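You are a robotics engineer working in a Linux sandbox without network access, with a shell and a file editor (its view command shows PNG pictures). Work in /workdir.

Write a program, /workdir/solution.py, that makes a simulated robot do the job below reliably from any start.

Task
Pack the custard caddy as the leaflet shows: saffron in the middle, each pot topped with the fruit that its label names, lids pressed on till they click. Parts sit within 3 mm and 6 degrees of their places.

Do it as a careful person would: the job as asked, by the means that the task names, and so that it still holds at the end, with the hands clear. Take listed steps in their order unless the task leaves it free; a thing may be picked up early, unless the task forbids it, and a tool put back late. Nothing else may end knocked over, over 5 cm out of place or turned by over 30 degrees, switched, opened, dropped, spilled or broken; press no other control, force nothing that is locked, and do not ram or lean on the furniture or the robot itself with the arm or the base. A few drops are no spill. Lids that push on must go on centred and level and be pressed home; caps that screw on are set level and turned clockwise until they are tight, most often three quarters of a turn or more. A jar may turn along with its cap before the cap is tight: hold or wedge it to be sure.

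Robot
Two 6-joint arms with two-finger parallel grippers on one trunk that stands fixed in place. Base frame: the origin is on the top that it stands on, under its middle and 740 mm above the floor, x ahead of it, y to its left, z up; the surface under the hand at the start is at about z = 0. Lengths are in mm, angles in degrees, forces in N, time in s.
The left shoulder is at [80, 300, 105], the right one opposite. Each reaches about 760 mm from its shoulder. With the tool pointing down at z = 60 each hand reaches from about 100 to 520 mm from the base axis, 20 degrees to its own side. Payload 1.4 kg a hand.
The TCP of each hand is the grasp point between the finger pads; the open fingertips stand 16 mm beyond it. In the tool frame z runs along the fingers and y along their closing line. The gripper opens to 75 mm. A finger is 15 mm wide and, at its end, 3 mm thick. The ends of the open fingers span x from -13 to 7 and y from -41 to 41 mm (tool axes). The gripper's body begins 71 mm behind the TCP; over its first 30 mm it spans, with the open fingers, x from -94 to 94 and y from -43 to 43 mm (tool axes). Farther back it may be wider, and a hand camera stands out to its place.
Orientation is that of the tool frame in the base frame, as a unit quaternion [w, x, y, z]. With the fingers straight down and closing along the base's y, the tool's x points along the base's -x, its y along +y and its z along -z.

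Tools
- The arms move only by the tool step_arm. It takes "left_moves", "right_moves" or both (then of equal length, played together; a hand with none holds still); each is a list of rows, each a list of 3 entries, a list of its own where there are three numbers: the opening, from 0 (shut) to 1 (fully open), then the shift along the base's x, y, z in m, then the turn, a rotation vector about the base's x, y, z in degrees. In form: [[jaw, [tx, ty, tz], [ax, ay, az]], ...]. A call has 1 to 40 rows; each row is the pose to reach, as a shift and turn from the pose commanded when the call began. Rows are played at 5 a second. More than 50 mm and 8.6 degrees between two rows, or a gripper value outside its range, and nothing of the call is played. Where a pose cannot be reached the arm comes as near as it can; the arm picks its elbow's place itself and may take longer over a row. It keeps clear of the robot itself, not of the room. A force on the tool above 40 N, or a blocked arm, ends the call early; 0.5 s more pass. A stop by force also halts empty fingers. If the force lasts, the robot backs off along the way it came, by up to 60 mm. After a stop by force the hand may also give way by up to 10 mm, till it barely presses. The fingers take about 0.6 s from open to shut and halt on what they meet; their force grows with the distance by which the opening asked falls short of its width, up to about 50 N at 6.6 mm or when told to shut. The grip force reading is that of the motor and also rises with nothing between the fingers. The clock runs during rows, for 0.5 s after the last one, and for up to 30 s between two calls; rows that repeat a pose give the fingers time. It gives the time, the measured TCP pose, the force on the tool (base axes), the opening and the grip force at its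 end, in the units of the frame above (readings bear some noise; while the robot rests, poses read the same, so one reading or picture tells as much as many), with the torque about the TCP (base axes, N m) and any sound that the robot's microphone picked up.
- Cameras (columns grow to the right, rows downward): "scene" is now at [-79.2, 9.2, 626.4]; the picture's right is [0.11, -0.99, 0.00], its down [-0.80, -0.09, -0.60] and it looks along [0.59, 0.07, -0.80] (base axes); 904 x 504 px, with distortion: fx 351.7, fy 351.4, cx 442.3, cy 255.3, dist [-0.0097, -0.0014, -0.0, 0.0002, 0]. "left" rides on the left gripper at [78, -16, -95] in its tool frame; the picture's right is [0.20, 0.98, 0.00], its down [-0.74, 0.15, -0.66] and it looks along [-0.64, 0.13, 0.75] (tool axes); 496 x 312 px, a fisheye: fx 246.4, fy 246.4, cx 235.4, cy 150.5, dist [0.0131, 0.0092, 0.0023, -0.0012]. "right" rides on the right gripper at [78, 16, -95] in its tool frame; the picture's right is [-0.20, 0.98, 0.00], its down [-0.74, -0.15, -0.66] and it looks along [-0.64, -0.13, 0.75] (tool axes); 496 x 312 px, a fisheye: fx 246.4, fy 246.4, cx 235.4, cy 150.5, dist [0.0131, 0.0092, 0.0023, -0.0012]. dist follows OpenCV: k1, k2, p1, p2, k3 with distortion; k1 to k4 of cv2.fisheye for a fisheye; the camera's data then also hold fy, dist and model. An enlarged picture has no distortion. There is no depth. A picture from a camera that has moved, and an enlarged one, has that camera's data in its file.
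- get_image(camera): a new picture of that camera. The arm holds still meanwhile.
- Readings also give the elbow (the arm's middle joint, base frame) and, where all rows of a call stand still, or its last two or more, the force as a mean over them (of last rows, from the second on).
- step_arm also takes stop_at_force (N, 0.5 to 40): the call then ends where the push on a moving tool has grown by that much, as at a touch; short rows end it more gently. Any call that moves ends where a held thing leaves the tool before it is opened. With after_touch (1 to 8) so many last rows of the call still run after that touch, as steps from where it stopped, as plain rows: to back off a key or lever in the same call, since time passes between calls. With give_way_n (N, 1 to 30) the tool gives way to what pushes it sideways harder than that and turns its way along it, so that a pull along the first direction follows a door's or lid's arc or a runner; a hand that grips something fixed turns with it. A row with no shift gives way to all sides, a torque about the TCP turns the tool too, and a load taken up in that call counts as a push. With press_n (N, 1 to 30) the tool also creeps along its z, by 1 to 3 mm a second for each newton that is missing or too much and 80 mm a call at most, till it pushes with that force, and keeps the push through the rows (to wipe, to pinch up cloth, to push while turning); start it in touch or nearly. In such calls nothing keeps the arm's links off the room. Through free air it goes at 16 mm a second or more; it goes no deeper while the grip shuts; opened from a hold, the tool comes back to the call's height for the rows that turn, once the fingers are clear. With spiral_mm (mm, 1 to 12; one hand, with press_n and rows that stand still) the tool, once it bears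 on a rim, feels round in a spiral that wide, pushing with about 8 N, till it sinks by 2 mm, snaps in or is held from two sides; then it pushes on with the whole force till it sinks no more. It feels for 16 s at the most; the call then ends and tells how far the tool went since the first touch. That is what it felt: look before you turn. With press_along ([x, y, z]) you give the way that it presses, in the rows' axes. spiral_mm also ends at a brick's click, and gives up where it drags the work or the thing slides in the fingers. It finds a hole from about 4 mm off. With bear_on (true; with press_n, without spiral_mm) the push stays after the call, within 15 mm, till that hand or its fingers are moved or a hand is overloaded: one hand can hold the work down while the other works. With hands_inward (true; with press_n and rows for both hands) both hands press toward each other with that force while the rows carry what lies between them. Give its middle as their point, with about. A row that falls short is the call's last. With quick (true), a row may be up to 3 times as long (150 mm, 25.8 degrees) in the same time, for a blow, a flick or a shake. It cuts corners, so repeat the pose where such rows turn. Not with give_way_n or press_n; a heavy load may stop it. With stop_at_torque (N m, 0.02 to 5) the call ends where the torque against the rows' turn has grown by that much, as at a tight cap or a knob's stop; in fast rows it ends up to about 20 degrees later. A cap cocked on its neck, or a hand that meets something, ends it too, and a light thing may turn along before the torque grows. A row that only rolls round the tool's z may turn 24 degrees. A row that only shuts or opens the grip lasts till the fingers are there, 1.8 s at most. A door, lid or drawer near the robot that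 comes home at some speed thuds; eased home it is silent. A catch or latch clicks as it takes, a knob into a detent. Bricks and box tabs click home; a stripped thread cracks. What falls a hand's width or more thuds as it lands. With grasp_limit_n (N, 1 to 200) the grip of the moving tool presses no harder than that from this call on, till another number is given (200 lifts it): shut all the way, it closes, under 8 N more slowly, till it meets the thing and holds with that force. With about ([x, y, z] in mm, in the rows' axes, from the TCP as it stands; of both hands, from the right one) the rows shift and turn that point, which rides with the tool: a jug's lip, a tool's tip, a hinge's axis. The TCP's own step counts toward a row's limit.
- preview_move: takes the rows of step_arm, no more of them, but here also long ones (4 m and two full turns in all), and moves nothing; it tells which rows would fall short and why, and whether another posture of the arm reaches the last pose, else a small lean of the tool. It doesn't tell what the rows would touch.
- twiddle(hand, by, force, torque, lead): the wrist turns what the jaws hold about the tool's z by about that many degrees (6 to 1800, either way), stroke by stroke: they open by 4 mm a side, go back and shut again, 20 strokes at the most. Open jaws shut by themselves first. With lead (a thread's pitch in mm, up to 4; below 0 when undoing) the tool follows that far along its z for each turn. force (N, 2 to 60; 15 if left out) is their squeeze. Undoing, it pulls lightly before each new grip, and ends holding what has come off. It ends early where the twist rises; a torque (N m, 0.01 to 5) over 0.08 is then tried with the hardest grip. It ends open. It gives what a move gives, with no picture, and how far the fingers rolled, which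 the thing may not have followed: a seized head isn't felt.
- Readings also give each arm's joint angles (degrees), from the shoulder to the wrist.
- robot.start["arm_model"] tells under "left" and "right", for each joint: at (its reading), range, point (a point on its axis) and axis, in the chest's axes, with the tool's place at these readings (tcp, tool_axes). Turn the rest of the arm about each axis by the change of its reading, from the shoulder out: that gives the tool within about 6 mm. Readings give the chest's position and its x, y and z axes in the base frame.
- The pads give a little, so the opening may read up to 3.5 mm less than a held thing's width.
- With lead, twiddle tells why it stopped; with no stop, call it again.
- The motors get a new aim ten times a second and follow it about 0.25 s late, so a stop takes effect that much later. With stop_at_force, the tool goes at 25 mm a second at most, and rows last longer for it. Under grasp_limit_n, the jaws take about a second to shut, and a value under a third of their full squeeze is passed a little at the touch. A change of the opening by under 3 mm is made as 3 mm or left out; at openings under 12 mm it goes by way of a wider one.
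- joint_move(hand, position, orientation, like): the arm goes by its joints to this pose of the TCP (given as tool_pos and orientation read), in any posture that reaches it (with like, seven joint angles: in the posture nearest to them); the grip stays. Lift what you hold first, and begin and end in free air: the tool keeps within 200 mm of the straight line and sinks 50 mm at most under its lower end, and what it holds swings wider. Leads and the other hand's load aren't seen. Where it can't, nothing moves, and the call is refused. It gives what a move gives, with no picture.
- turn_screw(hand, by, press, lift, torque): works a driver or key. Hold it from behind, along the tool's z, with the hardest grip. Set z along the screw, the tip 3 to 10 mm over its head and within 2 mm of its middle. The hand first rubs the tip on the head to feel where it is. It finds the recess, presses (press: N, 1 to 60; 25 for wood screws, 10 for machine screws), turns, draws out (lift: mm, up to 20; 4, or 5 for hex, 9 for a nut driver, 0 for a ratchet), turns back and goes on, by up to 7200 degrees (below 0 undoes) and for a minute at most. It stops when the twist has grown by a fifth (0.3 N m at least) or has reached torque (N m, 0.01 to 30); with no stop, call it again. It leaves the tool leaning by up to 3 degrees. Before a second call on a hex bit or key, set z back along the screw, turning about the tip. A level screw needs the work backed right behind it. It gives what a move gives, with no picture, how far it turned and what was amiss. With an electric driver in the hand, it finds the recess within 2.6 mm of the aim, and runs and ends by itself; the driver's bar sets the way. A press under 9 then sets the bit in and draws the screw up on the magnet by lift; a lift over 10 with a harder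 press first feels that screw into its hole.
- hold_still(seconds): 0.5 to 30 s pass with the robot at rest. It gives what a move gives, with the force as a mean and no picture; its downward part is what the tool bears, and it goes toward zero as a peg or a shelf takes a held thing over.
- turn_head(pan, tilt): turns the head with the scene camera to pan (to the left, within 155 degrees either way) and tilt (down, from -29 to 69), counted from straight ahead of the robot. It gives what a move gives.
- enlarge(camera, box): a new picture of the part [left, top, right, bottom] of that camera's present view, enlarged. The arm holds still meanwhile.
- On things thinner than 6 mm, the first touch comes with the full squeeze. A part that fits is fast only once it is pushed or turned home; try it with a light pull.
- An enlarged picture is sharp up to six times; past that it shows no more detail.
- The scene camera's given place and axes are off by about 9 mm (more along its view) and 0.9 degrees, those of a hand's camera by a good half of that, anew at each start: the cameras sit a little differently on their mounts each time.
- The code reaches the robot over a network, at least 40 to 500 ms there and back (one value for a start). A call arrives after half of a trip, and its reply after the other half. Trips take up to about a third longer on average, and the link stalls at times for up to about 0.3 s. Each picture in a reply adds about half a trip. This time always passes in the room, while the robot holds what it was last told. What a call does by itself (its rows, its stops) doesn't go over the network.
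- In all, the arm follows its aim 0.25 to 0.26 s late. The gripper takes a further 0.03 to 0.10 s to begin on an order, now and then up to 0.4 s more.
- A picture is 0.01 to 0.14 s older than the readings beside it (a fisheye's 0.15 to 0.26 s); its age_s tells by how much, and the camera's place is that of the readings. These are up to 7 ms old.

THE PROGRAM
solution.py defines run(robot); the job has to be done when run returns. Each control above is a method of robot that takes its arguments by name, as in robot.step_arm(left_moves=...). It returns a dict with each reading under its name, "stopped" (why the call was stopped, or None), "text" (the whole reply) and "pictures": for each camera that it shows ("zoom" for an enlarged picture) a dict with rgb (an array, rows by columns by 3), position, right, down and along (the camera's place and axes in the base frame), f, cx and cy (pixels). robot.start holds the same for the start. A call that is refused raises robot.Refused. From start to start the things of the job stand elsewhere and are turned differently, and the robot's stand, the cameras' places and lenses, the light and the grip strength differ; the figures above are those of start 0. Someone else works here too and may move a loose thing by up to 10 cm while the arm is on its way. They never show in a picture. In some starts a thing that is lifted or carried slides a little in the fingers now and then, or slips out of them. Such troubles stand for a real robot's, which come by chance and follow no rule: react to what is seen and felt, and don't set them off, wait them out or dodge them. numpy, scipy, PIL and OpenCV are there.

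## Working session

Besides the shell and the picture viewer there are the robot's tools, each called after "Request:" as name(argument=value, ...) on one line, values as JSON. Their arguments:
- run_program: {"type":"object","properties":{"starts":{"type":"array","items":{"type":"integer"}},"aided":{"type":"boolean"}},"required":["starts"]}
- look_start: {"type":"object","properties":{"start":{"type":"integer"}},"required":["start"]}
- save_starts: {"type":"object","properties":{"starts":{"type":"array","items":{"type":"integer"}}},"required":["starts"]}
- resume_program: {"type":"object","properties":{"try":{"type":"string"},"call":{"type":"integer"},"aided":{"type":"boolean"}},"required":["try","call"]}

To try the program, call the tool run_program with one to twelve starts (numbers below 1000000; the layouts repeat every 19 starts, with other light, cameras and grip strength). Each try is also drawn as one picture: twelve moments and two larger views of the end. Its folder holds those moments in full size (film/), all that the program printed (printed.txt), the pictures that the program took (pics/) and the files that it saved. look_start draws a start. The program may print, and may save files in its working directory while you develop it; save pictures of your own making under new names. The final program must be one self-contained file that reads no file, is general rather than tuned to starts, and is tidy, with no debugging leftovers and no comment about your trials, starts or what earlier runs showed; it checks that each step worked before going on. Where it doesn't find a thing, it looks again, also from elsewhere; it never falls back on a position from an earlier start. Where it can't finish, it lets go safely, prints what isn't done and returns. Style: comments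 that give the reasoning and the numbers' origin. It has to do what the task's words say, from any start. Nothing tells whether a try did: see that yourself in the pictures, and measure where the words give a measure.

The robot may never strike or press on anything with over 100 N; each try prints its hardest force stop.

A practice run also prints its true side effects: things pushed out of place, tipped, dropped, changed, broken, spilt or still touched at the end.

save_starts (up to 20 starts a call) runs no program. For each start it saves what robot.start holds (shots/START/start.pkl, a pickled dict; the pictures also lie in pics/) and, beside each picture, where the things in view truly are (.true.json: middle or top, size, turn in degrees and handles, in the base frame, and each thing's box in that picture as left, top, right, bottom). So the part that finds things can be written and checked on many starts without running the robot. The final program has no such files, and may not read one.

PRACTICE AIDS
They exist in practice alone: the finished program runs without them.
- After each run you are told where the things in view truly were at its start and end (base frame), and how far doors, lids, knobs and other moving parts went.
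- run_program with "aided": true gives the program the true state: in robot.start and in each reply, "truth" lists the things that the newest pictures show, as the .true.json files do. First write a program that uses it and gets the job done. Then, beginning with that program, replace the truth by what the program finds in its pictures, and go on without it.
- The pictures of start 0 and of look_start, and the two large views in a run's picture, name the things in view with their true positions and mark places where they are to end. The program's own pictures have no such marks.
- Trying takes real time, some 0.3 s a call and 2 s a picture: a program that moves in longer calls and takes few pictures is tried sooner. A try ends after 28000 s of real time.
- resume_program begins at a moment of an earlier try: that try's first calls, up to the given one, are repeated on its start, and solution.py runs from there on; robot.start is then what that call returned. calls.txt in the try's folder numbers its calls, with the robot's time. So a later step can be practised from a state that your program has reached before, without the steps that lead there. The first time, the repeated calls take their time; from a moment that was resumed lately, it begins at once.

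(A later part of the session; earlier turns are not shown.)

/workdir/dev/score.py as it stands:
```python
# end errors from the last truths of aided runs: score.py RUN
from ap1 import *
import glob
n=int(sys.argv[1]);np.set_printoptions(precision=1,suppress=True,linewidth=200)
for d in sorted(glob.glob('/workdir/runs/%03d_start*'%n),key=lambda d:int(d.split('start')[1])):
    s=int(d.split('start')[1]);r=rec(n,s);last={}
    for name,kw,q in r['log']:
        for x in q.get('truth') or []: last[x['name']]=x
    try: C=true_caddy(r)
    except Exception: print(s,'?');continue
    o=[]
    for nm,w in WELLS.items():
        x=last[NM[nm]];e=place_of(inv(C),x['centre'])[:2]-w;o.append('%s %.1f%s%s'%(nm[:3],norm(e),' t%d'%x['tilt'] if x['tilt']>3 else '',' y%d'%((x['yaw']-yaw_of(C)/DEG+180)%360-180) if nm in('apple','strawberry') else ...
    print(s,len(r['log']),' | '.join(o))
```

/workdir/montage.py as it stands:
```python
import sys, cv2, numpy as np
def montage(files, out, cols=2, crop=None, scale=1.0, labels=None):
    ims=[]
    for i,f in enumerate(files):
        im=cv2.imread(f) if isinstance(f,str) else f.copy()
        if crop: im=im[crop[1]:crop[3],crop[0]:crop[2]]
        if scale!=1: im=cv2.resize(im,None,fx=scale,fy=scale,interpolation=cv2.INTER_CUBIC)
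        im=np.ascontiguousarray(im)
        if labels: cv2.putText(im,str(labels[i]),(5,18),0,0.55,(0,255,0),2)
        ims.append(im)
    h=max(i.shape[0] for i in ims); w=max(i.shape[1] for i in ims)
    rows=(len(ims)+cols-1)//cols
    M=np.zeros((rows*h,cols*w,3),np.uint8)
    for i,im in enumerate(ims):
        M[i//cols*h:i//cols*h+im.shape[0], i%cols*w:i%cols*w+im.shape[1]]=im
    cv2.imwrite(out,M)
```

View /workdir/runs/038_start236/film.png

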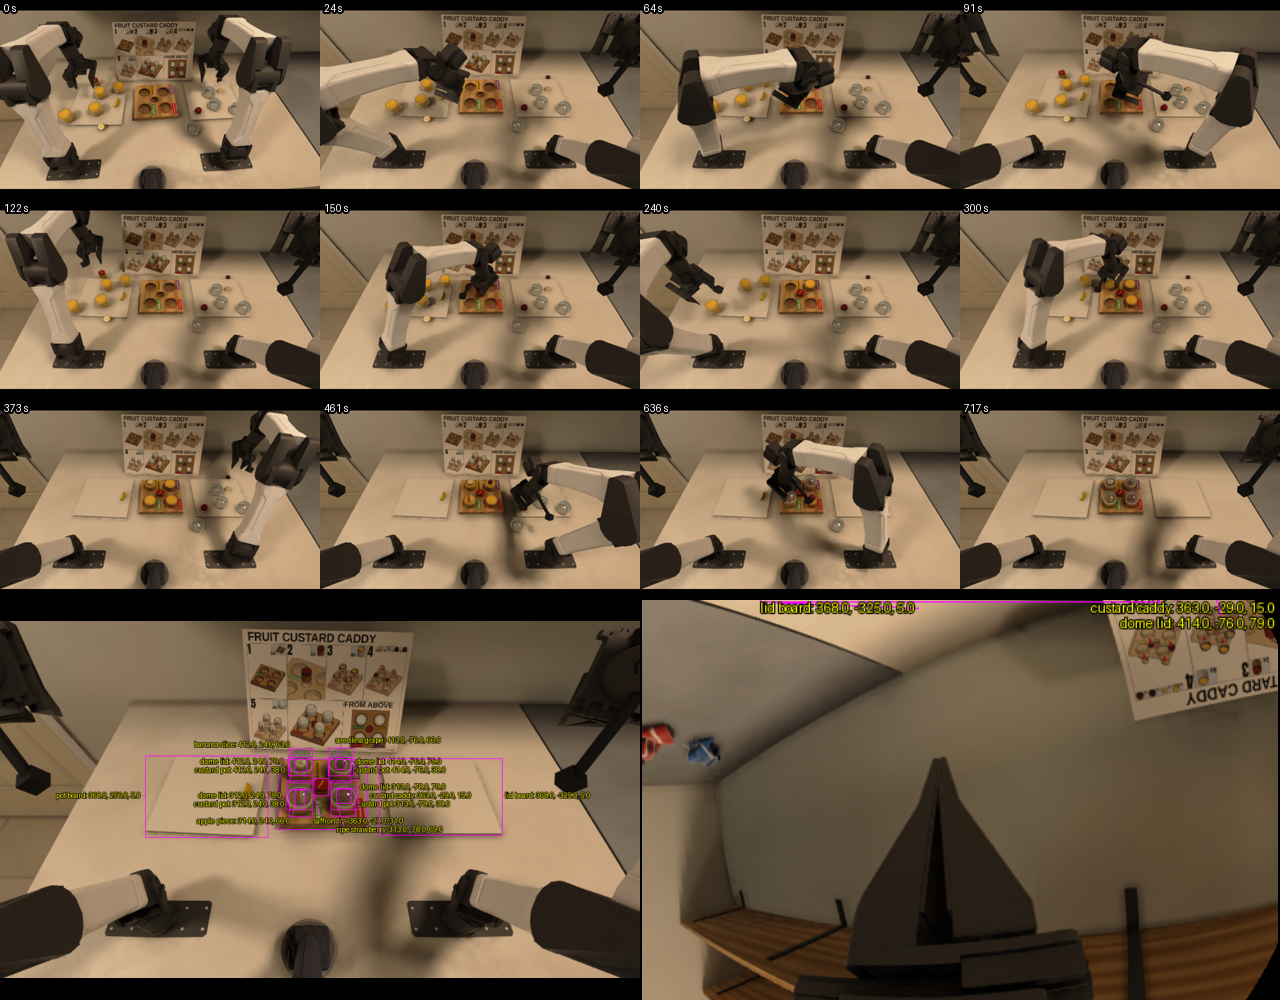

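```bash
cd /workdir/dev && python3 score.py 30; python3 score.py 32; cat ../src/40_shapes.py
```

```text
1 475 app 0.6 y0 | ban 1.3 | str 2.3 y0 | gra 1.5
4 296 app 1.7 y0 | ban 219.7 t19 | str 249.9 y-162 | gra 354.7
8 495 app 2.2 y0 | ban 1.3 | str 1.7 y135 | gra 1.4
12 478 app 0.9 y0 | ban 1.4 | str 2.5 y-4 | gra 1.7
13 507 app 0.8 y0 | ban 0.7 | str 3.1 y0 | gra 1.5
14 509 app 0.9 y0 | ban 1.4 | str 1.2 y2 | gra 0.8
15 491 app 1.9 y0 | ban 1.3 | str 2.1 y-1 | gra 1.0
16 497 app 1.5 y0 | ban 1.2 | str 2.3 y6 | gra 1.9
17 525 app 0.5 y0 | ban 1.2 | str 1.4 y3 | gra 1.5
18 478 app 0.2 y0 | ban 1.5 | str 1.9 y2 | gra 0.9
24 552 app 1.2 y0 | ban 2.0 | str 0.1 y-3 | gra 0.8
28 543 app 1.1 y0 | ban 2.6 | str 0.2 y1 | gra 1.4
213 490 app 0.8 y0 | ban 2.0 | str 1.3 y0 | gra 1.0
214 490 app 1.5 y0 | ban 1.2 | str 1.4 y0 | gra 1.0
215 557 app 2.1 y0 | ban 1.4 t180 | str 0.7 y4 | gra 1.5
216 478 app 1.8 y1 | ban 1.2 | str 0.4 y5 | gra 1.2
217 500 app 0.7 y0 | ban 0.6 | str 0.9 y133 | gra 1.2
218 475 app 1.9 y1 | ban 361.0 | str 6.6 y6 | gra 0.2
219 507 app 1.0 y0 | ban 1.8 | str 1.0 y4 | gra 0.8
220 473 app 1.7 y0 | ban 0.7 | str 1.1 y128 | gra 1.3
221 594 app 0.9 y0 | ban 0.4 | str 3.2 y-4 | gra 0.8
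222 495 app 0.6 y1 | ban 0.6 | str 1.7 y2 | gra 0.4
223 413 app 0.7 y0 | ban 209.7 | str 215.1 y-70 | gra 329.4
224 478 app 1.0 y1 | ban 0.7 | str 0.9 y3 | gra 0.4

# ---------------------------------------------------------------------------
# The shapes. Sizes and colour changes were measured in enlarged pictures from
# several sides. `detail` (mm) is the step at which a shape's edges are sampled.
# ---------------------------------------------------------------------------

CADDY_TOP, WELL_FLOOR = 28.7, 11.2
WELL_DEPTH = CADDY_TOP - WELL_FLOOR
# Heights in a pot: the custard, the shoulder on which the lid comes to sit, and the rim.
CUSTARD_TOP, SHOULDER, RIM = 43.8, 45.3, 53.0
# Each label's well (mm from the middle well) and its ink's colour against the wood.
WELLS = {"apple": (-50, 50), "banana": (50, 50), "strawberry": (-50, -50), "grape": (50, -50)}
INKS = {"apple": (-0.38, -0.35, 0.25), "banana": (0.09, 0.0, 0.55),
        "strawberry": (-0.59, 0.5, -0.1), "grape": (-0.65, 0.2, -0.4)}


class Caddy:
    """Origin: on the table under the middle well; the labels read along x."""

    name, detail, doubt = "caddy", 0.5, 0.0
    solid = Prism((-100, -105, 0), (100, 100, CADDY_TOP),
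                  hollows=[bore(18.55, WELL_FLOOR)] + [bore(28.55, WELL_FLOOR, *xy) for xy in WELLS.values()])

    def __init__(self, filled=()):
        rows = [rectangle(-100, 100, -105, 100, CADDY_TOP, 12, any_change(0.2))]
        if "tin" not in filled:
            rows.append(arc(18.55, 26.8, brighter(0.25), count=20))
        for name, (x, y) in WELLS.items():
            ink, middle = np.array(INKS[name]), 61 * np.sign(x)
            rows.append(rectangle(middle - 30.85, middle + 30.85, y - 50.85, y - 34.15, 29.2, 6, -ink))
            # The yellow ring differs from the wood in hue alone, which the cameras smear.
            if name != "banana":
                rows.append(arc(33.4, 29, brighter(-0.7 * ink[0]), count=28, centre=(x, y)))
                rows.append(arc(31.2, 29, brighter(0.7 * ink[0]), count=28, centre=(x, y)))
            if name not in filled:
                rows.append(arc(28.55, 26.8, brighter(0.25), count=28, centre=(x, y)))
        self.rows = np.vstack(rows)

    def edges(self, eye):
        return self.rows


class Fingers:
    """The dark outline of the fingers as their own camera sees it; origin: the TCP."""

    detail, doubt = 0.2, 0.0
    # x, y beyond half the opening, z
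    INNER = np.array([[-45.3, 1.8, -30], [-6.7, -0.1, 14.6], [5, 0.3, 16.4]])
    OUTER = np.array([[6.2, 2.9, 14], [6.15, 4.9, 3], [6.35, 7.5, -12], [7.1, 16.6, -35]])
    CORNERS = np.array([[-7, 0, 16], [6, 0, 16.5], [6, 3, 16], [-7, 3, 15], [6.4, 7.5, -12],
                        [8, 0, -12], [-30, 0, -12], [-30, 7.5, -12], [-70, 2, -60], [11, 2, -60],
                        [11, 30, -60], [-70, 30, -60]])

    def __init__(self, opening):
        rows, self.solids = [], []
        for side in (-1, 1):
            def placed(points):
                return (points + Y * opening / 2) * [1, side, 1]
            for nodes, counts, across in ((self.INNER, (16, 10), -side), (self.OUTER, (8, 6, 8), side)):
                nodes = placed(nodes)
                rows += [line(a, b, across * Y, n, brighter(0.5))
                         for a, b, n in zip(nodes, nodes[1:], counts)]
            self.solids += [placed(self.CORNERS[:8]), placed(self.CORNERS[4:])]
        self.rows = np.vstack(rows)

    def edges(self, eye):
        return self.rows


class Board:
    name, solid = "board", Prism((-130, -120, 0), (130, 120, 10))


class Leaflet:
    """Origin: the middle of its foot, z running up the card, which leans back."""

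    name, lean, solid = "leaflet", 17 * DEG, Prism((0, -215, 0), (12, 215, 300))


class Post:
    """The column that carries the head, with room for the wrist's links that follow the hand."""

    name, solid = "post", Prism((-200, -110, 0), (25, 110, 700))


class Plate:
    """What an arm is bolted on, with the margin that the robot itself keeps from it."""

    name, solid = "plate", Prism((-70, -125, 0), (75, 125, 56))


class Bump:
    """Whatever a fingertip has run into. Origin: that tip, z along the finger."""

    name, solid = "bump", Prism((-4, -2, -2), (4, 2, 4))


class Part:
    """A loose thing. Origin: the middle of its underside when it sits as in the caddy.

    `rests` are the attitudes in which it can lie on a flat top. A part that `spins` looks the
    same at any turn about its z. One that `rolls` is too round to show a tilt; it is taken as it lies.
    """

    def __init__(self, name, hull, rests, spins=False, rolls=False, detail=0.25, doubt=0.008, hue_spread=0.17,
                 hollows=()):
        self.name, self.hull, self.spins, self.rolls = name, hull, spins, rolls
        self.detail, self.doubt, self.hue_spread = detail, doubt, hue_spread
        self.rests = np.concatenate([np.reshape(R, (-1, 3, 3)) for R in rests])
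        self.solid = Prism(hull.cloud.min(0), hull.cloud.max(0), spins or rolls, hollows)

    def edges(self, eye):
        return self.hull.edges(eye)

    def leeway(self, T, shift, turn, axes=np.eye(3)):
        """The freedom for fitting it near this pose, less the turns that don't show.

        A round part's heading shows only faintly, so it is never known as well as another's.
        """
        own = np.diag([0, 0, 2] if self.rolls else [1, 1, not self.spins])
        turns = T[:3, :3] @ own @ T[:3, :3].T @ (axes * turn) * DEG
        directions, sizes, _ = np.linalg.svd(turns)
        return np.hstack([freedom(shift, 0, axes),
                          freedom(0, np.round(sizes / DEG, 3), directions, T[:3, :3] @ self.solid.middle)])

    def lying_leeway(self, T, shift, turn, height=2.0):
        """The same for a part at rest, which is level unless it is taken to lean on something."""
        slant = np.arccos(np.clip(self.rests[:, 2] @ T[2, :3], -1, 1)).min()
        tilt = turn if slant > 5 * DEG else 1.0
        return self.leeway(T, (shift, shift, height), (tilt, tilt, turn))


class Tin(Part):
    """A gold ring shines on the near side of its cap."""

    def edges(self, eye):
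        return np.vstack([self.hull.edges(eye)]
                         + [arc(radius, 38.6, any_change(0.3), eye, (0, 85), 36) for radius in (16.3, 17.2)])


class Pot(Part):
    """From afar the clear wall hardly shows beside the custard; from near its foot and sides do, too."""

    CUSTARD = Convex(turned((26.6, 4), (26.6, 42.5)), lambda c, n: (-0.1, 0.1, 0.55), 48)

    def edges(self, eye):
        if norm(eye) > 450:
            return np.vstack([self.CUSTARD.edges(eye), arc(26.7, 42.4, brighter(-0.12), eye, (0, 70), 40),
                              arc(24.6, 52.9, brighter(-0.15), eye, (0, 75), 40),
                              arc(25.4, 52.9, any_change(0.25), eye, (95, 180), 40),
                              arc(28.1, SHOULDER, any_change(0.2), eye, (0, 80), 30)])
        faint = any_change(0.15)
        sides = rot_about(UP, np.array([-1, 1]) * np.arccos(28.1 / max(norm(eye[:2]), 28.2))) @ unit(eye * [1, 1, 0])
        return np.vstack([self.CUSTARD.edges(eye), arc(28, 1, faint, eye, (0, 70), 40),
                          arc(26.7, 42.3, faint, eye, (0, 70), 30), arc(28.1, SHOULDER, faint, eye, (0, 100), 30),
                          arc(23.7, RIM, faint, eye, (0, 70), 30), arc(25.3, RIM, faint, eye, (80, 180), 40)]
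                         + [line(28.1 * side, 28.1 * side + SHOULDER * UP, side, 7, faint) for side in sides])


class Lid(Part):
    """A clear dome on a frosted skirt.

    From afar the skirt's top shows as a bright ring. From near all its edges show, but the
    hand's shadow may darken any of its faces.
    """

    def edges(self, eye):
        if norm(eye) > 450:
            skirt = [arc(26.6, 8.1, brighter(0.25), count=56), arc(29.55, 8.1, brighter(-0.17), count=40)]
        else:
            # Seen edge-on, the rings fall together and would fit any straight line, so they count for less.
            faint, count = any_change(0.15), int(np.clip(120 * abs(unit(eye - 4 * UP)[2]), 10, 48))
            skirt = [arc(26.6, 8.1, faint, count=count), arc(29.55, 8.1, faint, count=count),
                     arc(26.6, 0, faint, eye, (115, 180), count), arc(29.55, 0, any_change(0.25), eye, (0, 70), count)]
        return np.vstack([self.hull.edges(eye), *skirt])


class Squeezed:
    """A soft part as it looks when pressed to a share of its width along an axis of its own."""

    def __init__(self, part, axis, share):
        self.part, self.detail, self.doubt = part, part.detail, 0.02
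        self.strain = np.eye(3) + (share - 1) * np.outer(axis, axis)

    def edges(self, eye):
        middle = self.part.solid.middle
        rows = self.part.edges(middle + np.linalg.solve(self.strain, eye - middle))
        return edge_rows(middle + (rows[:, POINT] - middle) @ self.strain, rows[:, ALONG] @ self.strain,
                         rows[:, ACROSS], rows[:, CHANGE])


def yaws(count, R=np.eye(3), span=360):
    return rot_about(UP, np.arange(count) * span * DEG / count) @ R


def wedge(radius, angle, half_length, long_radius, skin, flesh):
    """A piece of an ellipsoid with cut ends. It lies on a cut face, its skin toward +y."""
    x, swing = grid(np.linspace(-half_length, half_length, 13), np.linspace(0, angle, 9))
    r = radius * np.sqrt(1 - (x / long_radius) ** 2)
    cloud = np.vstack([np.stack([x, r * np.cos(swing), r * np.sin(swing)], 1), [-half_length * X, half_length * X]])
    cuts = np.array([X, -X, -UP, [0, -np.sin(angle), np.cos(angle)]])
    return Convex(cloud - Y * radius / 2,
                  lambda c, n: np.where((n @ cuts.T).max(1, keepdims=True) > 0.999, flesh, skin), 80)


def berry():
    """The strawberry's radius is a cubic in the direction. Its tip points along +y, away from the green leaves."""
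    x, y, z = BALL.T
    radius = (15.29 + 0.93 * x - 1.32 * y + 0.2 * z + 0.73 * x * y - x * z - 0.32 * y * z - 2.11 * x * y * z
              + x * x * (0.2 - 0.57 * x - 0.43 * y + 0.59 * z) + y * y * (-0.19 - 3.9 * x + 2.38 * y + 2.89 * z))
    cloud = np.maximum(BALL * radius[:, None] + (0.5, -0.7, 14), (-99, -99, 0))
    return Convex(cloud, lambda c, n: (-1.3, 0.95, 0.0), 70)


def leafiness(view, T):
    """A third of how much greener than chance the picture is where the strawberry's leaves would show.

    Its outline is a rounded triangle; only the leaves tell which corner is the tip.
    """
    def colours(points):
        return view.sample(view.colours(2), place_of(T, points))
    leaves = np.vstack([ring(2, 0, 6), ring(4.5, 0, 12)]) @ ON_SIDE.T + (3.1, -14.8, 15.5)
    light, red, _ = (colours(leaves) - np.median(colours(9 * BALL + 14 * UP), 0)).T
    facing = -unit(place_of(inv(T), view.eye))[1]
    return (np.mean((red < -0.5) & (light < 0.6)) - 0.3) * np.clip(facing + 0.25, 0, 0.3)


BALL = turned(*[(np.sin(a), np.cos(a)) for a in np.linspace(0.01, np.pi - 0.01, 15)], count=28)
UPRIGHT, ON_SIDE, UPSIDE_DOWN = rot_about(X, np.array([0, 90, 180]) * DEG)
POT = Pot("pot", Convex(turned((28.1, 0), (28.1, SHOULDER), (25.4, RIM)), lambda c, n: (-0.1, 0.16, 0.7), 40),
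          [UPRIGHT, yaws(12, ON_SIDE), UPSIDE_DOWN], spins=True, hue_spread=0.09, hollows=[bore(23.6, CUSTARD_TOP)])
LID = Lid("lid", Convex(turned((29.55, 0), (29.44, 25), (26.8, 33), (23.5, 39), (20.6, 42.1)),
                        lambda c, n: any_change(-0.2), 40),
          [UPRIGHT, yaws(12, ON_SIDE), yaws(12, rot_about(X, 112 * DEG)), UPSIDE_DOWN], spins=True)
TIN = Tin("tin", Convex(turned((17.4, 0), (18.05, 29.6), (18.03, 38.4)), lambda c, n: np.where(
    c[:, 2:] > 29.6, (-1.0, 0.9, 0.14), (-0.45, 0.3, 1.1)), 90),
    [UPRIGHT, yaws(12, ON_SIDE), UPSIDE_DOWN], spins=True, hue_spread=0.22)
BANANA = Part("banana", Convex(turned((13.05, 0), (14.55, 1.9), (14.55, 14.4), (13.05, 16.3)), lambda c, n: np.where(
    abs(n[:, 2:]) > 0.99, (0.15, 0.06, 0.32), (-0.1, 0.09, 0.42)), 70),
    [UPRIGHT, yaws(6, ON_SIDE, 180)], spins=True, hue_spread=0.09)
GRAPE = Part("grape", Convex(BALL * (12.1, 11, 11.1) + 10.9 * UP, lambda c, n: (-1.1, 0.5, -0.12), 50),
             [yaws(4, span=180)], rolls=True, doubt=0.012)
STRAWBERRY = Part("strawberry", berry(), [yaws(18)], rolls=True, detail=0.4, doubt=0.015)
APPLE = Part("apple", wedge(24.2, 64 * DEG, 18, 25.15, (-0.7, 0.7, 0.36), (-0.1, 0.06, 0.3)), [yaws(12)])
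LEMON = Part("lemon", wedge(24, 58 * DEG, 25, 31, (-0.3, 0.1, 1.2), (-0.35, 0.0, 0.5)), [yaws(12)])


def seat_in_caddy(part, well):
    x, y = WELLS.get(well, (0, 0))
    z = {TIN: 0, POT: 0, LID: SHOULDER}.get(part, CUSTARD_TOP)
    return standing(x, y, WELL_FLOOR + z)
```

```bash
cd /workdir/dev && cat mont.py; python3 mont.py 38 236 289 330 strawberry 330
```

```text
import sys,glob;sys.path.insert(0,'/workdir');import cv2,numpy as np
from montage import montage
d=sorted(glob.glob(f'/workdir/runs/{int(sys.argv[1]):03d}_start{sys.argv[2]}'))[0];lo,hi=int(sys.argv[3]),int(sys.argv[4]);pat=sys.argv[5] if len(sys.argv)>5 else '';sz=int(sys.argv[6]) if len(sys.argv)>6 else 300
import re
fs=[f for f in sorted(glob.glob(d+'/dbg_*.jpg')) if lo<=int(f.split('dbg_')[1][:4])<=hi and re.search(pat,f.split('dbg_')[1])]
ims=[cv2.putText(cv2.resize(cv2.imread(f),(sz,sz),interpolation=cv2.INTER_AREA),f.split('dbg_')[1][:-4],(3,14),0,.5,(255,255,0),1) for f in fs]
montage(ims,'/workdir/tmp/m0.png',min(len(ims),1800//sz));print(len(ims))
11
```

View /workdir/tmp/m0.png

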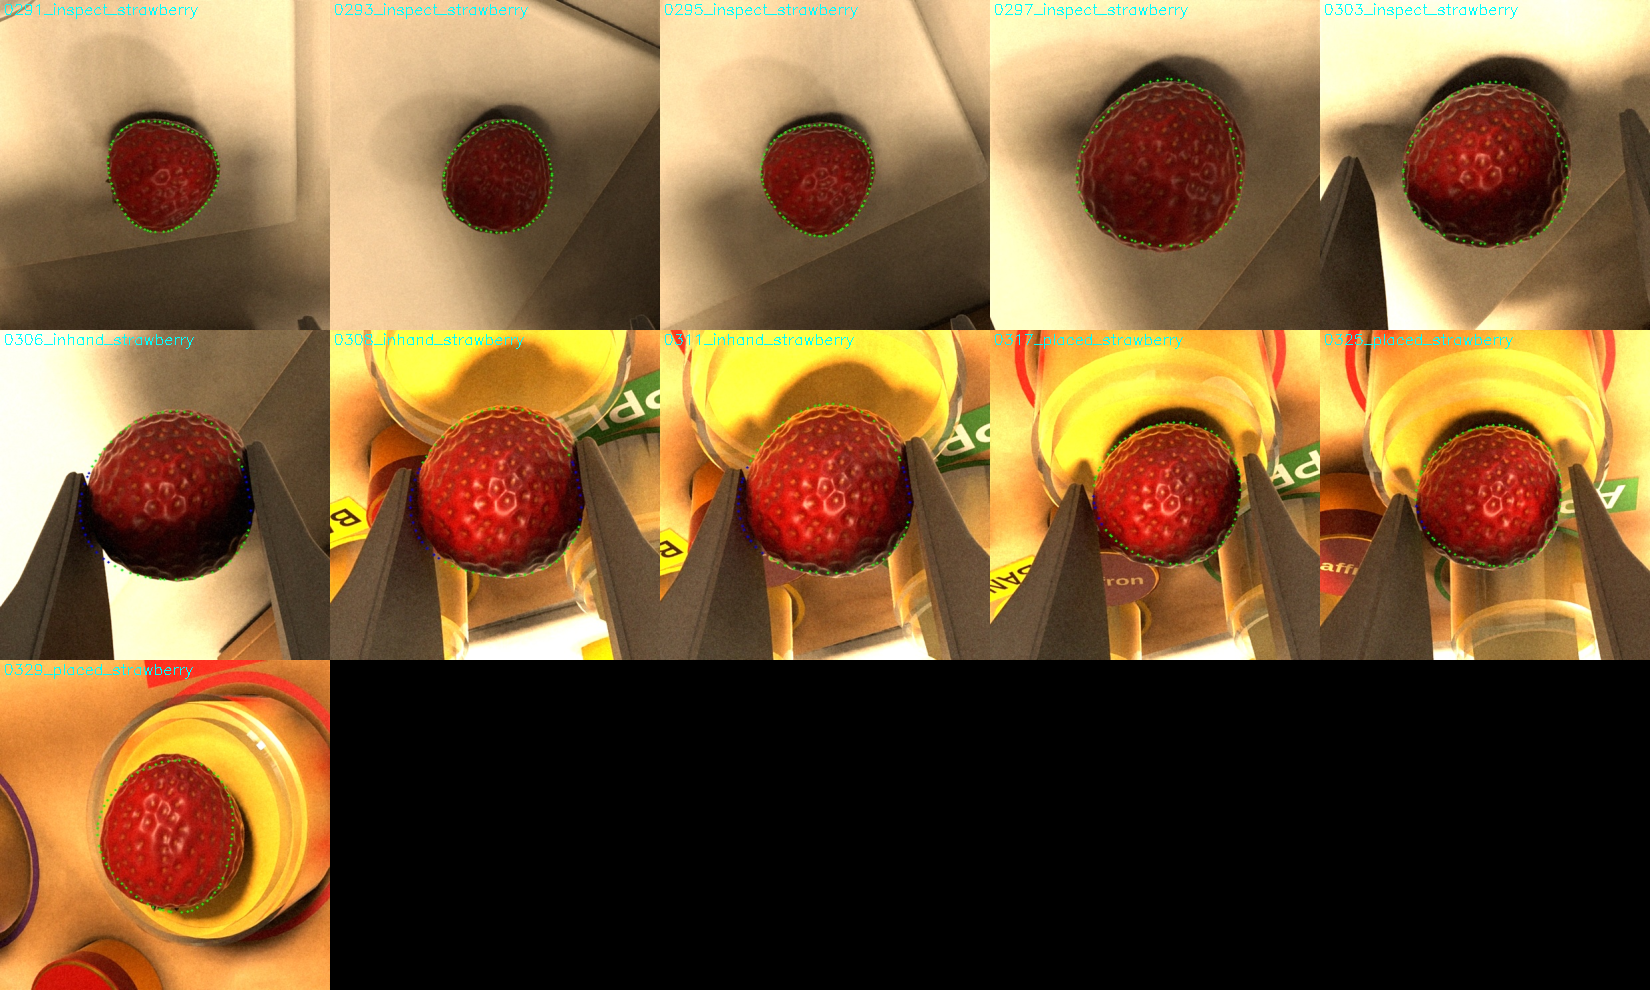

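```bash
cd /workdir/dev && cat rp.py d.py ap1.py ed.py | head -90; cat ../src/30_edges.py
```

```text
from d import *
import sol
PARTS={p.name:p for p in (POT,LID,TIN,BANANA,GRAPE,STRAWBERRY,APPLE,LEMON)}
def entries(n,s,tag=None,name=None):
    d=rundir(n,s);r=pickle.load(open(d+'/rec.pkl','rb'));out=[];off=next(p['n']-i-1 for i,l in enumerate(r['log']) for p in l[2]['pictures'].values())
    for t,k,nm,e in r['L']:
        if (tag is None or t in tag) and (name is None or nm==name):
            v=mkview(d,k,e['camera'],e['f'],e['centre']);v.hidden=np.unpackbits(e['hidden'])[:v.hidden.size].reshape(v.hidden.shape).copy()
            out.append(dict(e,tag=t,n=k,name=nm,view=v,reply=r['log'][k-1-off][2]))
    return out,r
def st(A,B):
    s=step_between(A,B);return '%s %s'%(s[:3].round(1),(s[3:]/DEG).round(1))
SH={x.name:x for x in (POT,LID,TIN,BANANA,GRAPE,STRAWBERRY,APPLE,LEMON,Board,Leaflet,Post,Plate,Caddy)}
class FakeRobot:
    Refused=KeyError
    def __init__(s,start): s.start=start
def job_at(n,s,k):
    d=pickle.load(open(rundir(n,s)+'/state_%04d.pkl'%k,'rb'));j=Job(FakeRobot(d['start']));f=lambda L:[Thing(SH[n],T) for n,T in L]
    j.caddy=Thing(Caddy,d['caddy']);j.fixed=f(d['fixed']);j.loose=f(d['loose']);j.packed={(SH[p],w):Thing(SH[p],T) for p,w,T in d['packed']}
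    for a,(e,lead,jaw,c) in zip(j.arms,d['arms']): a.model=ArmModel(a.side,a.model.given_mount,e);a.lead,a.jaw,a.calibrated=lead,jaw,c
    return j
import os;os.environ['OMP_NUM_THREADS']=os.environ['OPENBLAS_NUM_THREADS']='1'
import sys,pickle,glob,time,json
sys.path[:0]=['/workdir/dev','/workdir']
from sol import *
from montage import montage
np.set_printoptions(suppress=True,linewidth=170,precision=3)
def rundir(n,s=None): return sorted(glob.glob(f'/workdir/runs/{n:03d}_start{"*" if s is None else s}'))[0]
def rec(n,s=None): return pickle.load(open(rundir(n,s)+'/rec.pkl','rb'))
import functools
@functools.lru_cache(None)
def picmap(d):
    log=pickle.load(open(d+'/rec.pkl','rb'))['log'];ns=[p['n'] for l in log for p in l[2]['pictures'].values()]
    fs=[f for f in sorted(glob.glob(d+'/pics/*.png'),key=lambda f:int(f.split('/')[-1].split('_')[0])) if '/000_' not in f]
    if len(fs)!=len(ns): print('picmap',len(fs),len(ns));fs=fs[-len(ns):]
    return dict(zip(ns,fs))
def rgb(d,n): return cv2.imread(picmap(d)[n])[...,::-1].copy()
def mkview(d,n,camera,f,centre,hidden=None):
    v=View({'rgb':rgb(d,n),'f':f,'cx':centre[0],'cy':centre[1]},camera)
    if hidden is not None: v.hidden=hidden.copy()
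    return v
def draw(v,shape=None,T=None,scale=1,col=(0,255,0),im=None,gain=1):
    if im is None:
        im=cv2.resize(np.clip(v.rgb[...,::-1]*float(gain),0,255).astype(np.uint8),None,fx=scale,fy=scale,interpolation=cv2.INTER_AREA if scale<1 else cv2.INTER_CUBIC)
    if shape is not None:
        rows=shape.edges(place_of(inv(T),v.eye));W=place_of(T,rows[:,:3]);P=v.project(W);ok=v.shows(W)
        for p,o in zip((P+.5)*scale-.5,ok):
            if abs(p).max()<5000: cv2.circle(im,(int(p[0]*8),int(p[1]*8)),8,col if o else (255,0,0),-1,cv2.LINE_AA,3)
    return im
from rp import *
import re
NM={'pot':'custard pot','banana':'banana slice','grape':'seedless grape','strawberry':'ripe strawberry','apple':'apple piece'}
def true_caddy(r):
    "caddy pose from all packed things at the end (averages out the rounding)"
    last={}
    for name,kw,q in r['log']:
        t=q.get('truth') or []
        if sum(x['name']=='custard pot' for x in t)==4 and any(x['name']=='custard caddy' for x in t): last=t
    c=[x for x in last if x['name']=='custard caddy'][0];T=standing(*c['centre'][:2],0,c['yaw']*DEG)@pose(p=(0,2.5,0))
    P=np.array([x['centre'][:2]+[0] for x in last if x['name'] in('custard pot','saffron tin','dome lid','custard caddy')],float)
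    L=place_of(inv(T),P);W=np.round(L/50)*50;W[[x['name']=='custard caddy' for x in last if x['name'] in('custard pot','saffron tin','dome lid','custard caddy')]]=(0,-2.5,0)
    ok=norm(L-W)<3
    s=least_squares(lambda z:(place_of(T@standing(z[0],z[1],0,z[2]),W[ok])-P[ok])[:,:2].ravel(),np.zeros(3)).x
    return T@standing(s[0],s[1],0,s[2])
if __name__=='__main__':
  for n,s in [(29,s) for s in (0,5,7,9,10,11)]+[(27,s) for s in (1,2,3,8)]:
    r=rec(n,s);C=true_caddy(r);L=r['L'];caddy=None
    for i,(t,k,nm,e) in enumerate(L):
        if t=='caddy': caddy=e['pose']
        if t=='in hand': hand=(k,e)
        if t=='placed' and nm==sys.argv[1]:
            part=PARTS[nm];mid=place_of(e['pose'],part.solid.middle);loc=place_of(inv(caddy),mid);w=np.r_[np.sign(loc[:2])*50,0]
            def tru(k):
                th=[x for x in r['log'][k-1][2].get('truth',[]) if x['name']==NM[nm]]
                return (place_of(inv(C),th[0]['centre'])-w).round(1) if th else None
            ray=unit(place_of(inv(caddy),e['camera'][:3,3])-loc)
            ko=max(j for j in range(1,k) if r['log'][j-1][0]=='step_arm' and any(kw[-1][0]>0 and all(abs(np.array(kw[-1][1]))==0) for kk,kw in r['log'][j-1][1].items() if 'moves' in kk))
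            print(n,s,k,'before',tru(ko-1),'true',tru(k),'seen',(loc-w).round(1),'elev %.0f az %.0f'%(np.arcsin(ray[2])/DEG,np.arctan2(ray[1],ray[0])/DEG))
def sub(fn,a,b,n=1):
    fn='/workdir/src/'+fn if '/' not in fn else fn
    s=open(fn).read();assert a in s,(fn,a[:70]);open(fn,'w').write(s.replace(a,b,n))
def between(fn,a,b,new):
    """replace from the start of a up to (not including) b"""
    fn='/workdir/src/'+fn if '/' not in fn else fn
    s=open(fn).read();i=s.index(a);j=s.index(b,i+1) if b else len(s);open(fn,'w').write(s[:i]+new+s[j:])

# ---------------------------------------------------------------------------
# Fitting shapes to pictures. A shape lists samples of the edges that it shows
# to an eye, one a row: the point, the direction along the edge, a direction
# across it, and the change of colour expected on crossing that way. A colour
# is three logarithms: of the brightness, of red over green and of green over
# blue. Differences of these don't depend on the light or the colour cast.
# ---------------------------------------------------------------------------

POINT, ALONG, ACROSS, CHANGE = slice(0, 3), slice(3, 6), slice(6, 9), slice(9, 12)


def brighter(size):
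    return [size, 0, 0]


def any_change(size):
    """An edge of about this contrast, which may go either way."""
    return [size, np.nan, np.nan]


def edge_rows(points, along, across, change):
    return np.hstack([np.broadcast_to(np.asarray(a, float), points.shape)
                      for a in (points, along, across, change)])


def line(a, b, across, count, change):
    a, b = np.asarray(a, float), np.asarray(b, float)
    share = (np.arange(count)[:, None] + 1) / (count + 1)
    return edge_rows(a + share * (b - a), unit(b - a), across, change)


def rectangle(x0, x1, y0, y1, z, spacing, change):
    nx, ny = max(2, round((x1 - x0) / spacing)), max(2, round((y1 - y0) / spacing))
    return np.vstack([line((x0, y0, z), (x1, y0, z), -Y, nx, change),
                      line((x0, y1, z), (x1, y1, z), Y, nx, change),
                      line((x0, y0, z), (x0, y1, z), -X, ny, change),
                      line((x1, y0, z), (x1, y1, z), X, ny, change)])


def arc(radius, z, change, eye=X, span=(0, 180), count=48, centre=(0, 0)):
    """The part of a level circle that lies `span` degrees either way from the eye's side."""
    angle = (np.arange(count) + 0.5) * 360 / count - 180
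    angle = angle[(abs(angle) >= span[0]) & (abs(angle) <= span[1])] * DEG
    angle = angle + np.arctan2(eye[1], eye[0])
    out = np.stack([np.cos(angle), np.sin(angle), 0 * angle], 1)
    return edge_rows(radius * out + [centre[0], centre[1], z], np.cross(UP, out), out, change)


class Convex:
    """The hull of some points, its faces coloured by `paint(centres, normals)`.

    Colours count against the white of the table and the boards. The edges that show
    are the outline, and the creases between faces of unlike colour.
    """

    def __init__(self, cloud, paint, count):
        hull = ConvexHull(cloud)
        self.cloud, self.count, self.planes = cloud[hull.vertices], count, hull.equations
        a, b, c = cloud[hull.simplices.T]
        self.centres, areas = (a + b + c) / 3, np.cumsum(norm(np.cross(b - a, c - a)))
        self.fair_sample = np.searchsorted(areas, (np.arange(100) + 0.5) * areas[-1] / 100)
        self.colours = np.broadcast_to(paint(self.centres, self.planes[:, :3]), self.centres.shape)
        face, corner = np.nonzero(hull.neighbors > np.arange(len(self.planes))[:, None])
        self.faces = np.stack([face, hull.neighbors[face, corner]], 1)
        self.starts = cloud[hull.simplices[face, (corner + 1) % 3]]
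        self.spans = cloud[hull.simplices[face, (corner + 2) % 3]] - self.starts
        self.crease = norm(np.diff(self.colours[self.faces], axis=1)[:, 0]) > 0.15

    def edges(self, eye):
        facing = (self.planes @ np.r_[eye, 1] > 0)[self.faces]
        shown = np.flatnonzero((facing[:, 0] != facing[:, 1]) | (facing[:, 0] & self.crease))
        ends = np.cumsum(norm(np.cross(self.spans[shown], unit(self.starts[shown] - eye))))
        at = (np.arange(self.count) + 0.5) * ends[-1] / self.count
        pick = np.searchsorted(ends, at)
        k = shown[pick]
        share = (ends[pick] - at) / np.diff(ends, prepend=0)[pick]
        points = self.starts[k] + share[:, None] * self.spans[k]
        near, far = np.where(facing[k, :1], self.faces[k], self.faces[k, ::-1]).T
        across = unit(np.cross(self.spans[k], points - eye))
        across *= np.sign(np.sum(across * (points - self.centres[near]), 1))[:, None]
        change = facing[k].all(1)[:, None] * self.colours[far] - self.colours[near]
        return edge_rows(points, unit(np.cross(across, points - eye)), across, change)


class View:
    """An enlarged picture (these have no distortion) and the pose of its camera.

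    It is `plain` while the things of interest are seen against the white table. Pixels marked
    in `hidden` show nothing of interest, and the things listed in `screens` hide what is behind them.
    """

    def __init__(self, picture, camera):
        self.rgb = np.asarray(picture["rgb"])
        self.f, self.centre = picture["f"], np.array([picture["cx"], picture["cy"]])
        self.size = np.array(self.rgb.shape[1::-1])
        self.camera, self.plain, self.screens = camera, True, []
        self.hidden = np.zeros(self.rgb.shape[:2], np.uint8)
        self._colours = {}

    @property
    def eye(self):
        return self.camera[:3, 3]

    @property
    def projection(self):
        """The matrix that takes a direction from the eye to its pixel."""
        return np.array([[self.f, 0, self.centre[0]], [0, self.f, self.centre[1]], [0, 0, 1]]) @ self.camera[:3, :3].T

    def colours(self, blur):
        """The smoothed picture's colours; 8 is added to quieten the grain in the dark."""
        if blur not in self._colours:
            rgb = cv2.GaussianBlur(self.rgb.astype(np.float32), (0, 0), blur) + 8
            log = np.log(rgb)
            self._colours[blur] = np.dstack([np.log(cv2.cvtColor(rgb, cv2.COLOR_RGB2GRAY)), log[..., :2] - log[..., 1:]])
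        return self._colours[blur]

    @cached_property
    def white(self):
        """The table's colour, for the table fills most of a wide picture."""
        return np.median(self.colours(1.5)[::5, ::5][self.hidden[::5, ::5] == 0], 0)

    @cached_property
    def against_table(self):
        return self.colours(1.5) - self.white

    @cached_property
    def screened(self):
        """The silhouettes of the screens."""
        mask = 0 * self.hidden
        for thing in self.screens:
            self.paint(mask, thing.outline)
        return mask

    def sample(self, image, points):
        """The values of an image the size of this view where it shows the points."""
        x, y = np.moveaxis(np.clip(np.rint(self.project(points)), 0, self.size - 1).astype(int), -1, 0)
        return image[y, x]

    def depth(self, points):
        return (points - self.eye) @ self.camera[:3, 2]

    def project(self, points):
        local = (points - self.eye) @ self.camera[:3, :3]
        return self.centre + self.f * local[..., :2] / np.maximum(local[..., 2:], 1.0)

    def ray(self, pixel):
        flat = (np.asarray(pixel, float) - self.centre) / self.f
        return unit(flat @ self.camera[:3, :2].T + self.camera[:3, 2])

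    def point_at_height(self, pixel, z):
        ray = self.ray(pixel)
        return self.eye + ray * (z - self.eye[2]) / np.minimum(ray[..., 2:], -1e-3)

    def shows(self, points):
        pixels = self.project(points)
        shown = np.all((pixels > 2) & (pixels < self.size - 3), -1) & (self.sample(self.hidden, points) == 0)
        steps = np.array([2, 7, 15, 27, 44, 66])[:, None, None]
        for thing in self.screens:
            near = shown & (norm(points - thing.middle) < norm(thing.shape.solid.half) + steps.max())
            if near.any():
                shown[near] = thing.distance(points[near] + steps * unit(self.eye - points[near])).min(0) > 0
        return shown

    def paint(self, mask, points, margin=0.0):
        """Fills the silhouette of convex points, widened by `margin` mm, in a mask."""
        points = points[self.depth(points) > 15]
        if len(points) >= 3:
            hull = cv2.convexHull(np.clip(self.project(points), -9000, 9000).astype(np.int32))
            cv2.fillConvexPoly(mask, hull, 1)
            width = round(2 * margin * self.f / self.depth(points).mean())
            if width > 1:
                cv2.polylines(mask, [hull], True, 1, min(width, 200))
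        return mask

    def hide(self, points, margin=0.0):
        self.paint(self.hidden, points, margin)


class Crossings:
    """For one shape in one view: how much of an edge there is along each sample's normal."""

    def __init__(self, shape, T, view, basis, reach):
        rows = shape.edges(place_of(inv(T), view.eye))
        self.expected = len(rows)
        rows = rows[view.shows(place_of(T, rows[:, POINT]))]
        self.view, self.points = view, rows[:, POINT]
        points = place_of(T, self.points)
        self.pixels = view.project(points)
        along = unit(view.project(points + 0.05 * rows[:, ALONG] @ T[:3, :3].T) - self.pixels)
        across = view.project(points + 0.05 * rows[:, ACROSS] @ T[:3, :3].T) - self.pixels
        self.normal = along @ np.array([[0.0, 1], [-1, 0]])
        self.normal *= np.sign(np.sum(self.normal * across, 1))[:, None]
        self.slopes = self.slopes_at(T, basis)
        # Sample no finer than the shape's own detail, so that big soft edges look sharp.
        self.pixels_per_mm = view.f / max(view.depth(T[:3, 3]), 40.0)
        self.pitch = float(np.clip(np.round(2 * shape.detail * self.pixels_per_mm) / 2, 1, 4))
        wanted = reach * self.pixels_per_mm if reach else 2.5 * norm(self.slopes).max(initial=0)
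        self.half = int(np.clip(wanted / self.pitch, 3, 90))
        self.strength = self.measure(along, rows[:, CHANGE]) if len(rows) else np.zeros((0, 2 * self.half + 1))

    def offsets_at(self, T):
        moved_to = self.view.project(place_of(T, self.points))
        return np.sum((moved_to - self.pixels) * self.normal, -1)

    def slopes_at(self, T, basis):
        return ((self.offsets_at(moved(T, 1e-3 * basis.T)) - self.offsets_at(T)) / 1e-3).T

    def measure(self, along, change):
        steps = np.arange(-self.half - 3, self.half + 4)[:, None] * self.pitch
        colours = 0.0
        for side in (-1.5, 0.0, 1.5):
            at = self.pixels[:, None] + steps * self.normal[:, None] + side * self.pitch * along[:, None]
            colours = colours + cv2.remap(self.view.colours(0.7 * self.pitch), at.astype(np.float32), None,
                                          cv2.INTER_LINEAR, borderMode=cv2.BORDER_REPLICATE) / 3
        # Brightness is sharp: half of a change falls within one sample either side. The cameras
        # smear hue, so that is compared three samples either side.
        light, hue = colours[:, 4:-2, 0] - colours[:, 2:-4, 0], colours[:, 6:, 1:] - colours[:, :-6, 1:]
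        wanted_light, wanted_hue = change[:, :1], np.nan_to_num(change[:, 1:])
        by_light = light / (0.5 * wanted_light + 1e-6)
        by_light = np.where(np.isnan(change[:, 1:2]), abs(by_light), np.maximum(by_light, 0))
        # Where the hue changes it decides, for a shadow can reverse the brightness; that only sharpens.
        like = np.einsum("nsc,nc->ns", hue, unit(wanted_hue))
        unlike = np.sqrt(np.maximum(norm(hue) ** 2 - like ** 2, 0))
        by_hue = np.clip((like - 0.5 * unlike) / (0.6 * norm(wanted_hue)[:, None] + 1e-6), 0, 1.5)
        if not self.view.plain:
            by_hue = np.minimum(norm(hue) / 0.25 + abs(light) / 0.15, 1.5)
        by_hue *= 0.8 + 0.5 * np.sqrt(abs(light) / (0.5 * abs(wanted_light) + 0.1))
        return np.where(norm(wanted_hue)[:, None] > 0.2, by_hue, by_light)

    def nearest(self, width):
        """The best edge within about `width` samples of each sample: its offset and strength."""
        s, k = self.strength, np.arange(len(self.strength))
        peak = (s[:, 1:-1] >= s[:, :-2]) & (s[:, 1:-1] > s[:, 2:])
        near = np.exp(-0.5 * (np.arange(1 - self.half, self.half) / width) ** 2)
        j = np.argmax(np.tanh(s[:, 1:-1]) * peak * near, 1) + 1
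        left, top, right = s[k, j - 1], s[k, j], s[k, j + 1]
        fine = np.clip(0.5 * (left - right) / np.minimum(left - 2 * top + right, -1e-9), -0.5, 0.5)
        return j - self.half + fine, top * peak[k, j - 1]


class Fit:
    """A fitted pose, the share of the edges in view that were found, and the share in view.

    `weight` times a step from the pose gives that step in standard deviations.
    """

    def __init__(self, T, score=0.0, shown=0.0, weight=np.zeros((6, 6))):
        self.pose, self.score, self.shown, self.weight = T, score, shown, weight

    def is_real(self, view):
        """A true fit finds a third of a part's edges by their hues, or half by any change; a false one far fewer."""
        return self.score > (0.25 if view.plain else 0.38)


def freedom(shift, turn=0.0, axes=np.eye(3), lever=(0, 0, 0)):
    """Columns: the steps of one standard deviation that a fit may make.

    Shifts (mm) and turns (degrees) count along `axes`; the turns are about the point that
    lies at `lever` from the shape's origin.
    """
    shifts = (axes * np.broadcast_to(shift, 3)).T
    turns = (axes * np.broadcast_to(turn, 3) * DEG).T
    steps = np.vstack([np.hstack([shifts, 0 * shifts]),
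                       np.hstack([np.cross(lever, turns), turns])])
    return steps[norm(steps) > 0].T


def search(shape, T, view, basis, rng):
    """Random search, coarse to fine, for the step that lays most samples on edges."""
    c = Crossings(shape, T, view, basis, None)
    count, samples = basis.shape[1], np.arange(len(c.strength))
    mean, spread = np.zeros(count), np.eye(count)
    for share in (0.12, 0.08, 0.05, 0.03, 0.02):
        trials = mean + rng.standard_normal((700, count)) @ spread.T
        trials[0] = mean
        blur = max(0.8, share * c.half / 2.5)
        strength = gaussian_filter1d(np.tanh(c.strength ** 2), blur, axis=1) * max(1.0, blur)
        strength[:, [0, -1]] = 0
        at = np.clip(np.rint(trials @ c.slopes.T / c.pitch).astype(int) + c.half, 0, 2 * c.half)
        found = strength[samples, at].sum(1) / (len(samples) + 1)
        best = trials[np.argsort(0.004 * np.sum(trials ** 2, 1) - found)[:24]]
        mean = best[:5].mean(0)
        spread = np.linalg.cholesky((best - mean).T @ (best - mean) / 20 + 1e-4 * np.eye(count))
    return moved(T, basis @ mean)


def refine(shape, T, view, basis, prior):
    """Gauss-Newton on the nearest edges, in ever narrower windows, held gently to `prior`."""
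    unbasis = np.linalg.pinv(basis)
    for width in (4.0, 2.5, 1.5, 1.0, 1.0):
        c = Crossings(shape, T, view, basis, 3 * width * shape.detail)
        offset, strength = c.nearest(width)
        slopes, trust = c.slopes / c.pitch, np.tanh(strength ** 2)
        drift, z = unbasis @ step_between(prior, T), np.zeros(basis.shape[1])
        for _ in range(4):
            # Neighbouring samples err alike, so each is given an error of a whole sample.
            weights = trust / (1 + ((offset - slopes @ z) / (0.5 * width)) ** 2)
            z = np.linalg.solve(slopes.T @ (weights[:, None] * slopes) + np.eye(len(z)),
                                slopes.T @ (weights * offset) - drift)
        T = moved(T, basis @ z)
    hits = trust * np.exp(-0.5 * (offset - slopes @ z) ** 2)
    values, vectors = np.linalg.eigh(slopes.T @ (weights[:, None] * slopes))
    return Fit(T, hits.sum() / max(len(hits), 12), len(hits) / c.expected,
               (vectors * np.sqrt(np.maximum(values, 0))).T @ unbasis)


def fit(shape, guesses, view, leeway, tries=1, doubt=None):
    """The best Fit of a shape in a view, from one or more guesses at its pose.

    `leeway` is a freedom, or a function that gives the freedom for a guess. A shape that is
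    larger than its model looks nearer; `doubt` is that share, which is taken out again.
    """
    rng, best = np.random.default_rng(0), None
    for guess in np.reshape(guesses, (-1, 4, 4)):
        nearer = np.r_[(doubt or shape.doubt) * (view.eye - guess[:3, 3]), 0, 0, 0]
        basis = np.column_stack([leeway(guess) if callable(leeway) else leeway, nearer])
        for _ in range(tries):
            T = guess
            for share in (1.0, 0.4):
                T = search(shape, T, view, share * basis, rng)
            result = refine(shape, T, view, basis, guess)
            result.pose = moved(result.pose, -nearer * (np.linalg.pinv(basis)[-1] @ step_between(guess, result.pose)))
            if best is None or result.score * result.shown > best.score * best.shown:
                best = result
    return best
```

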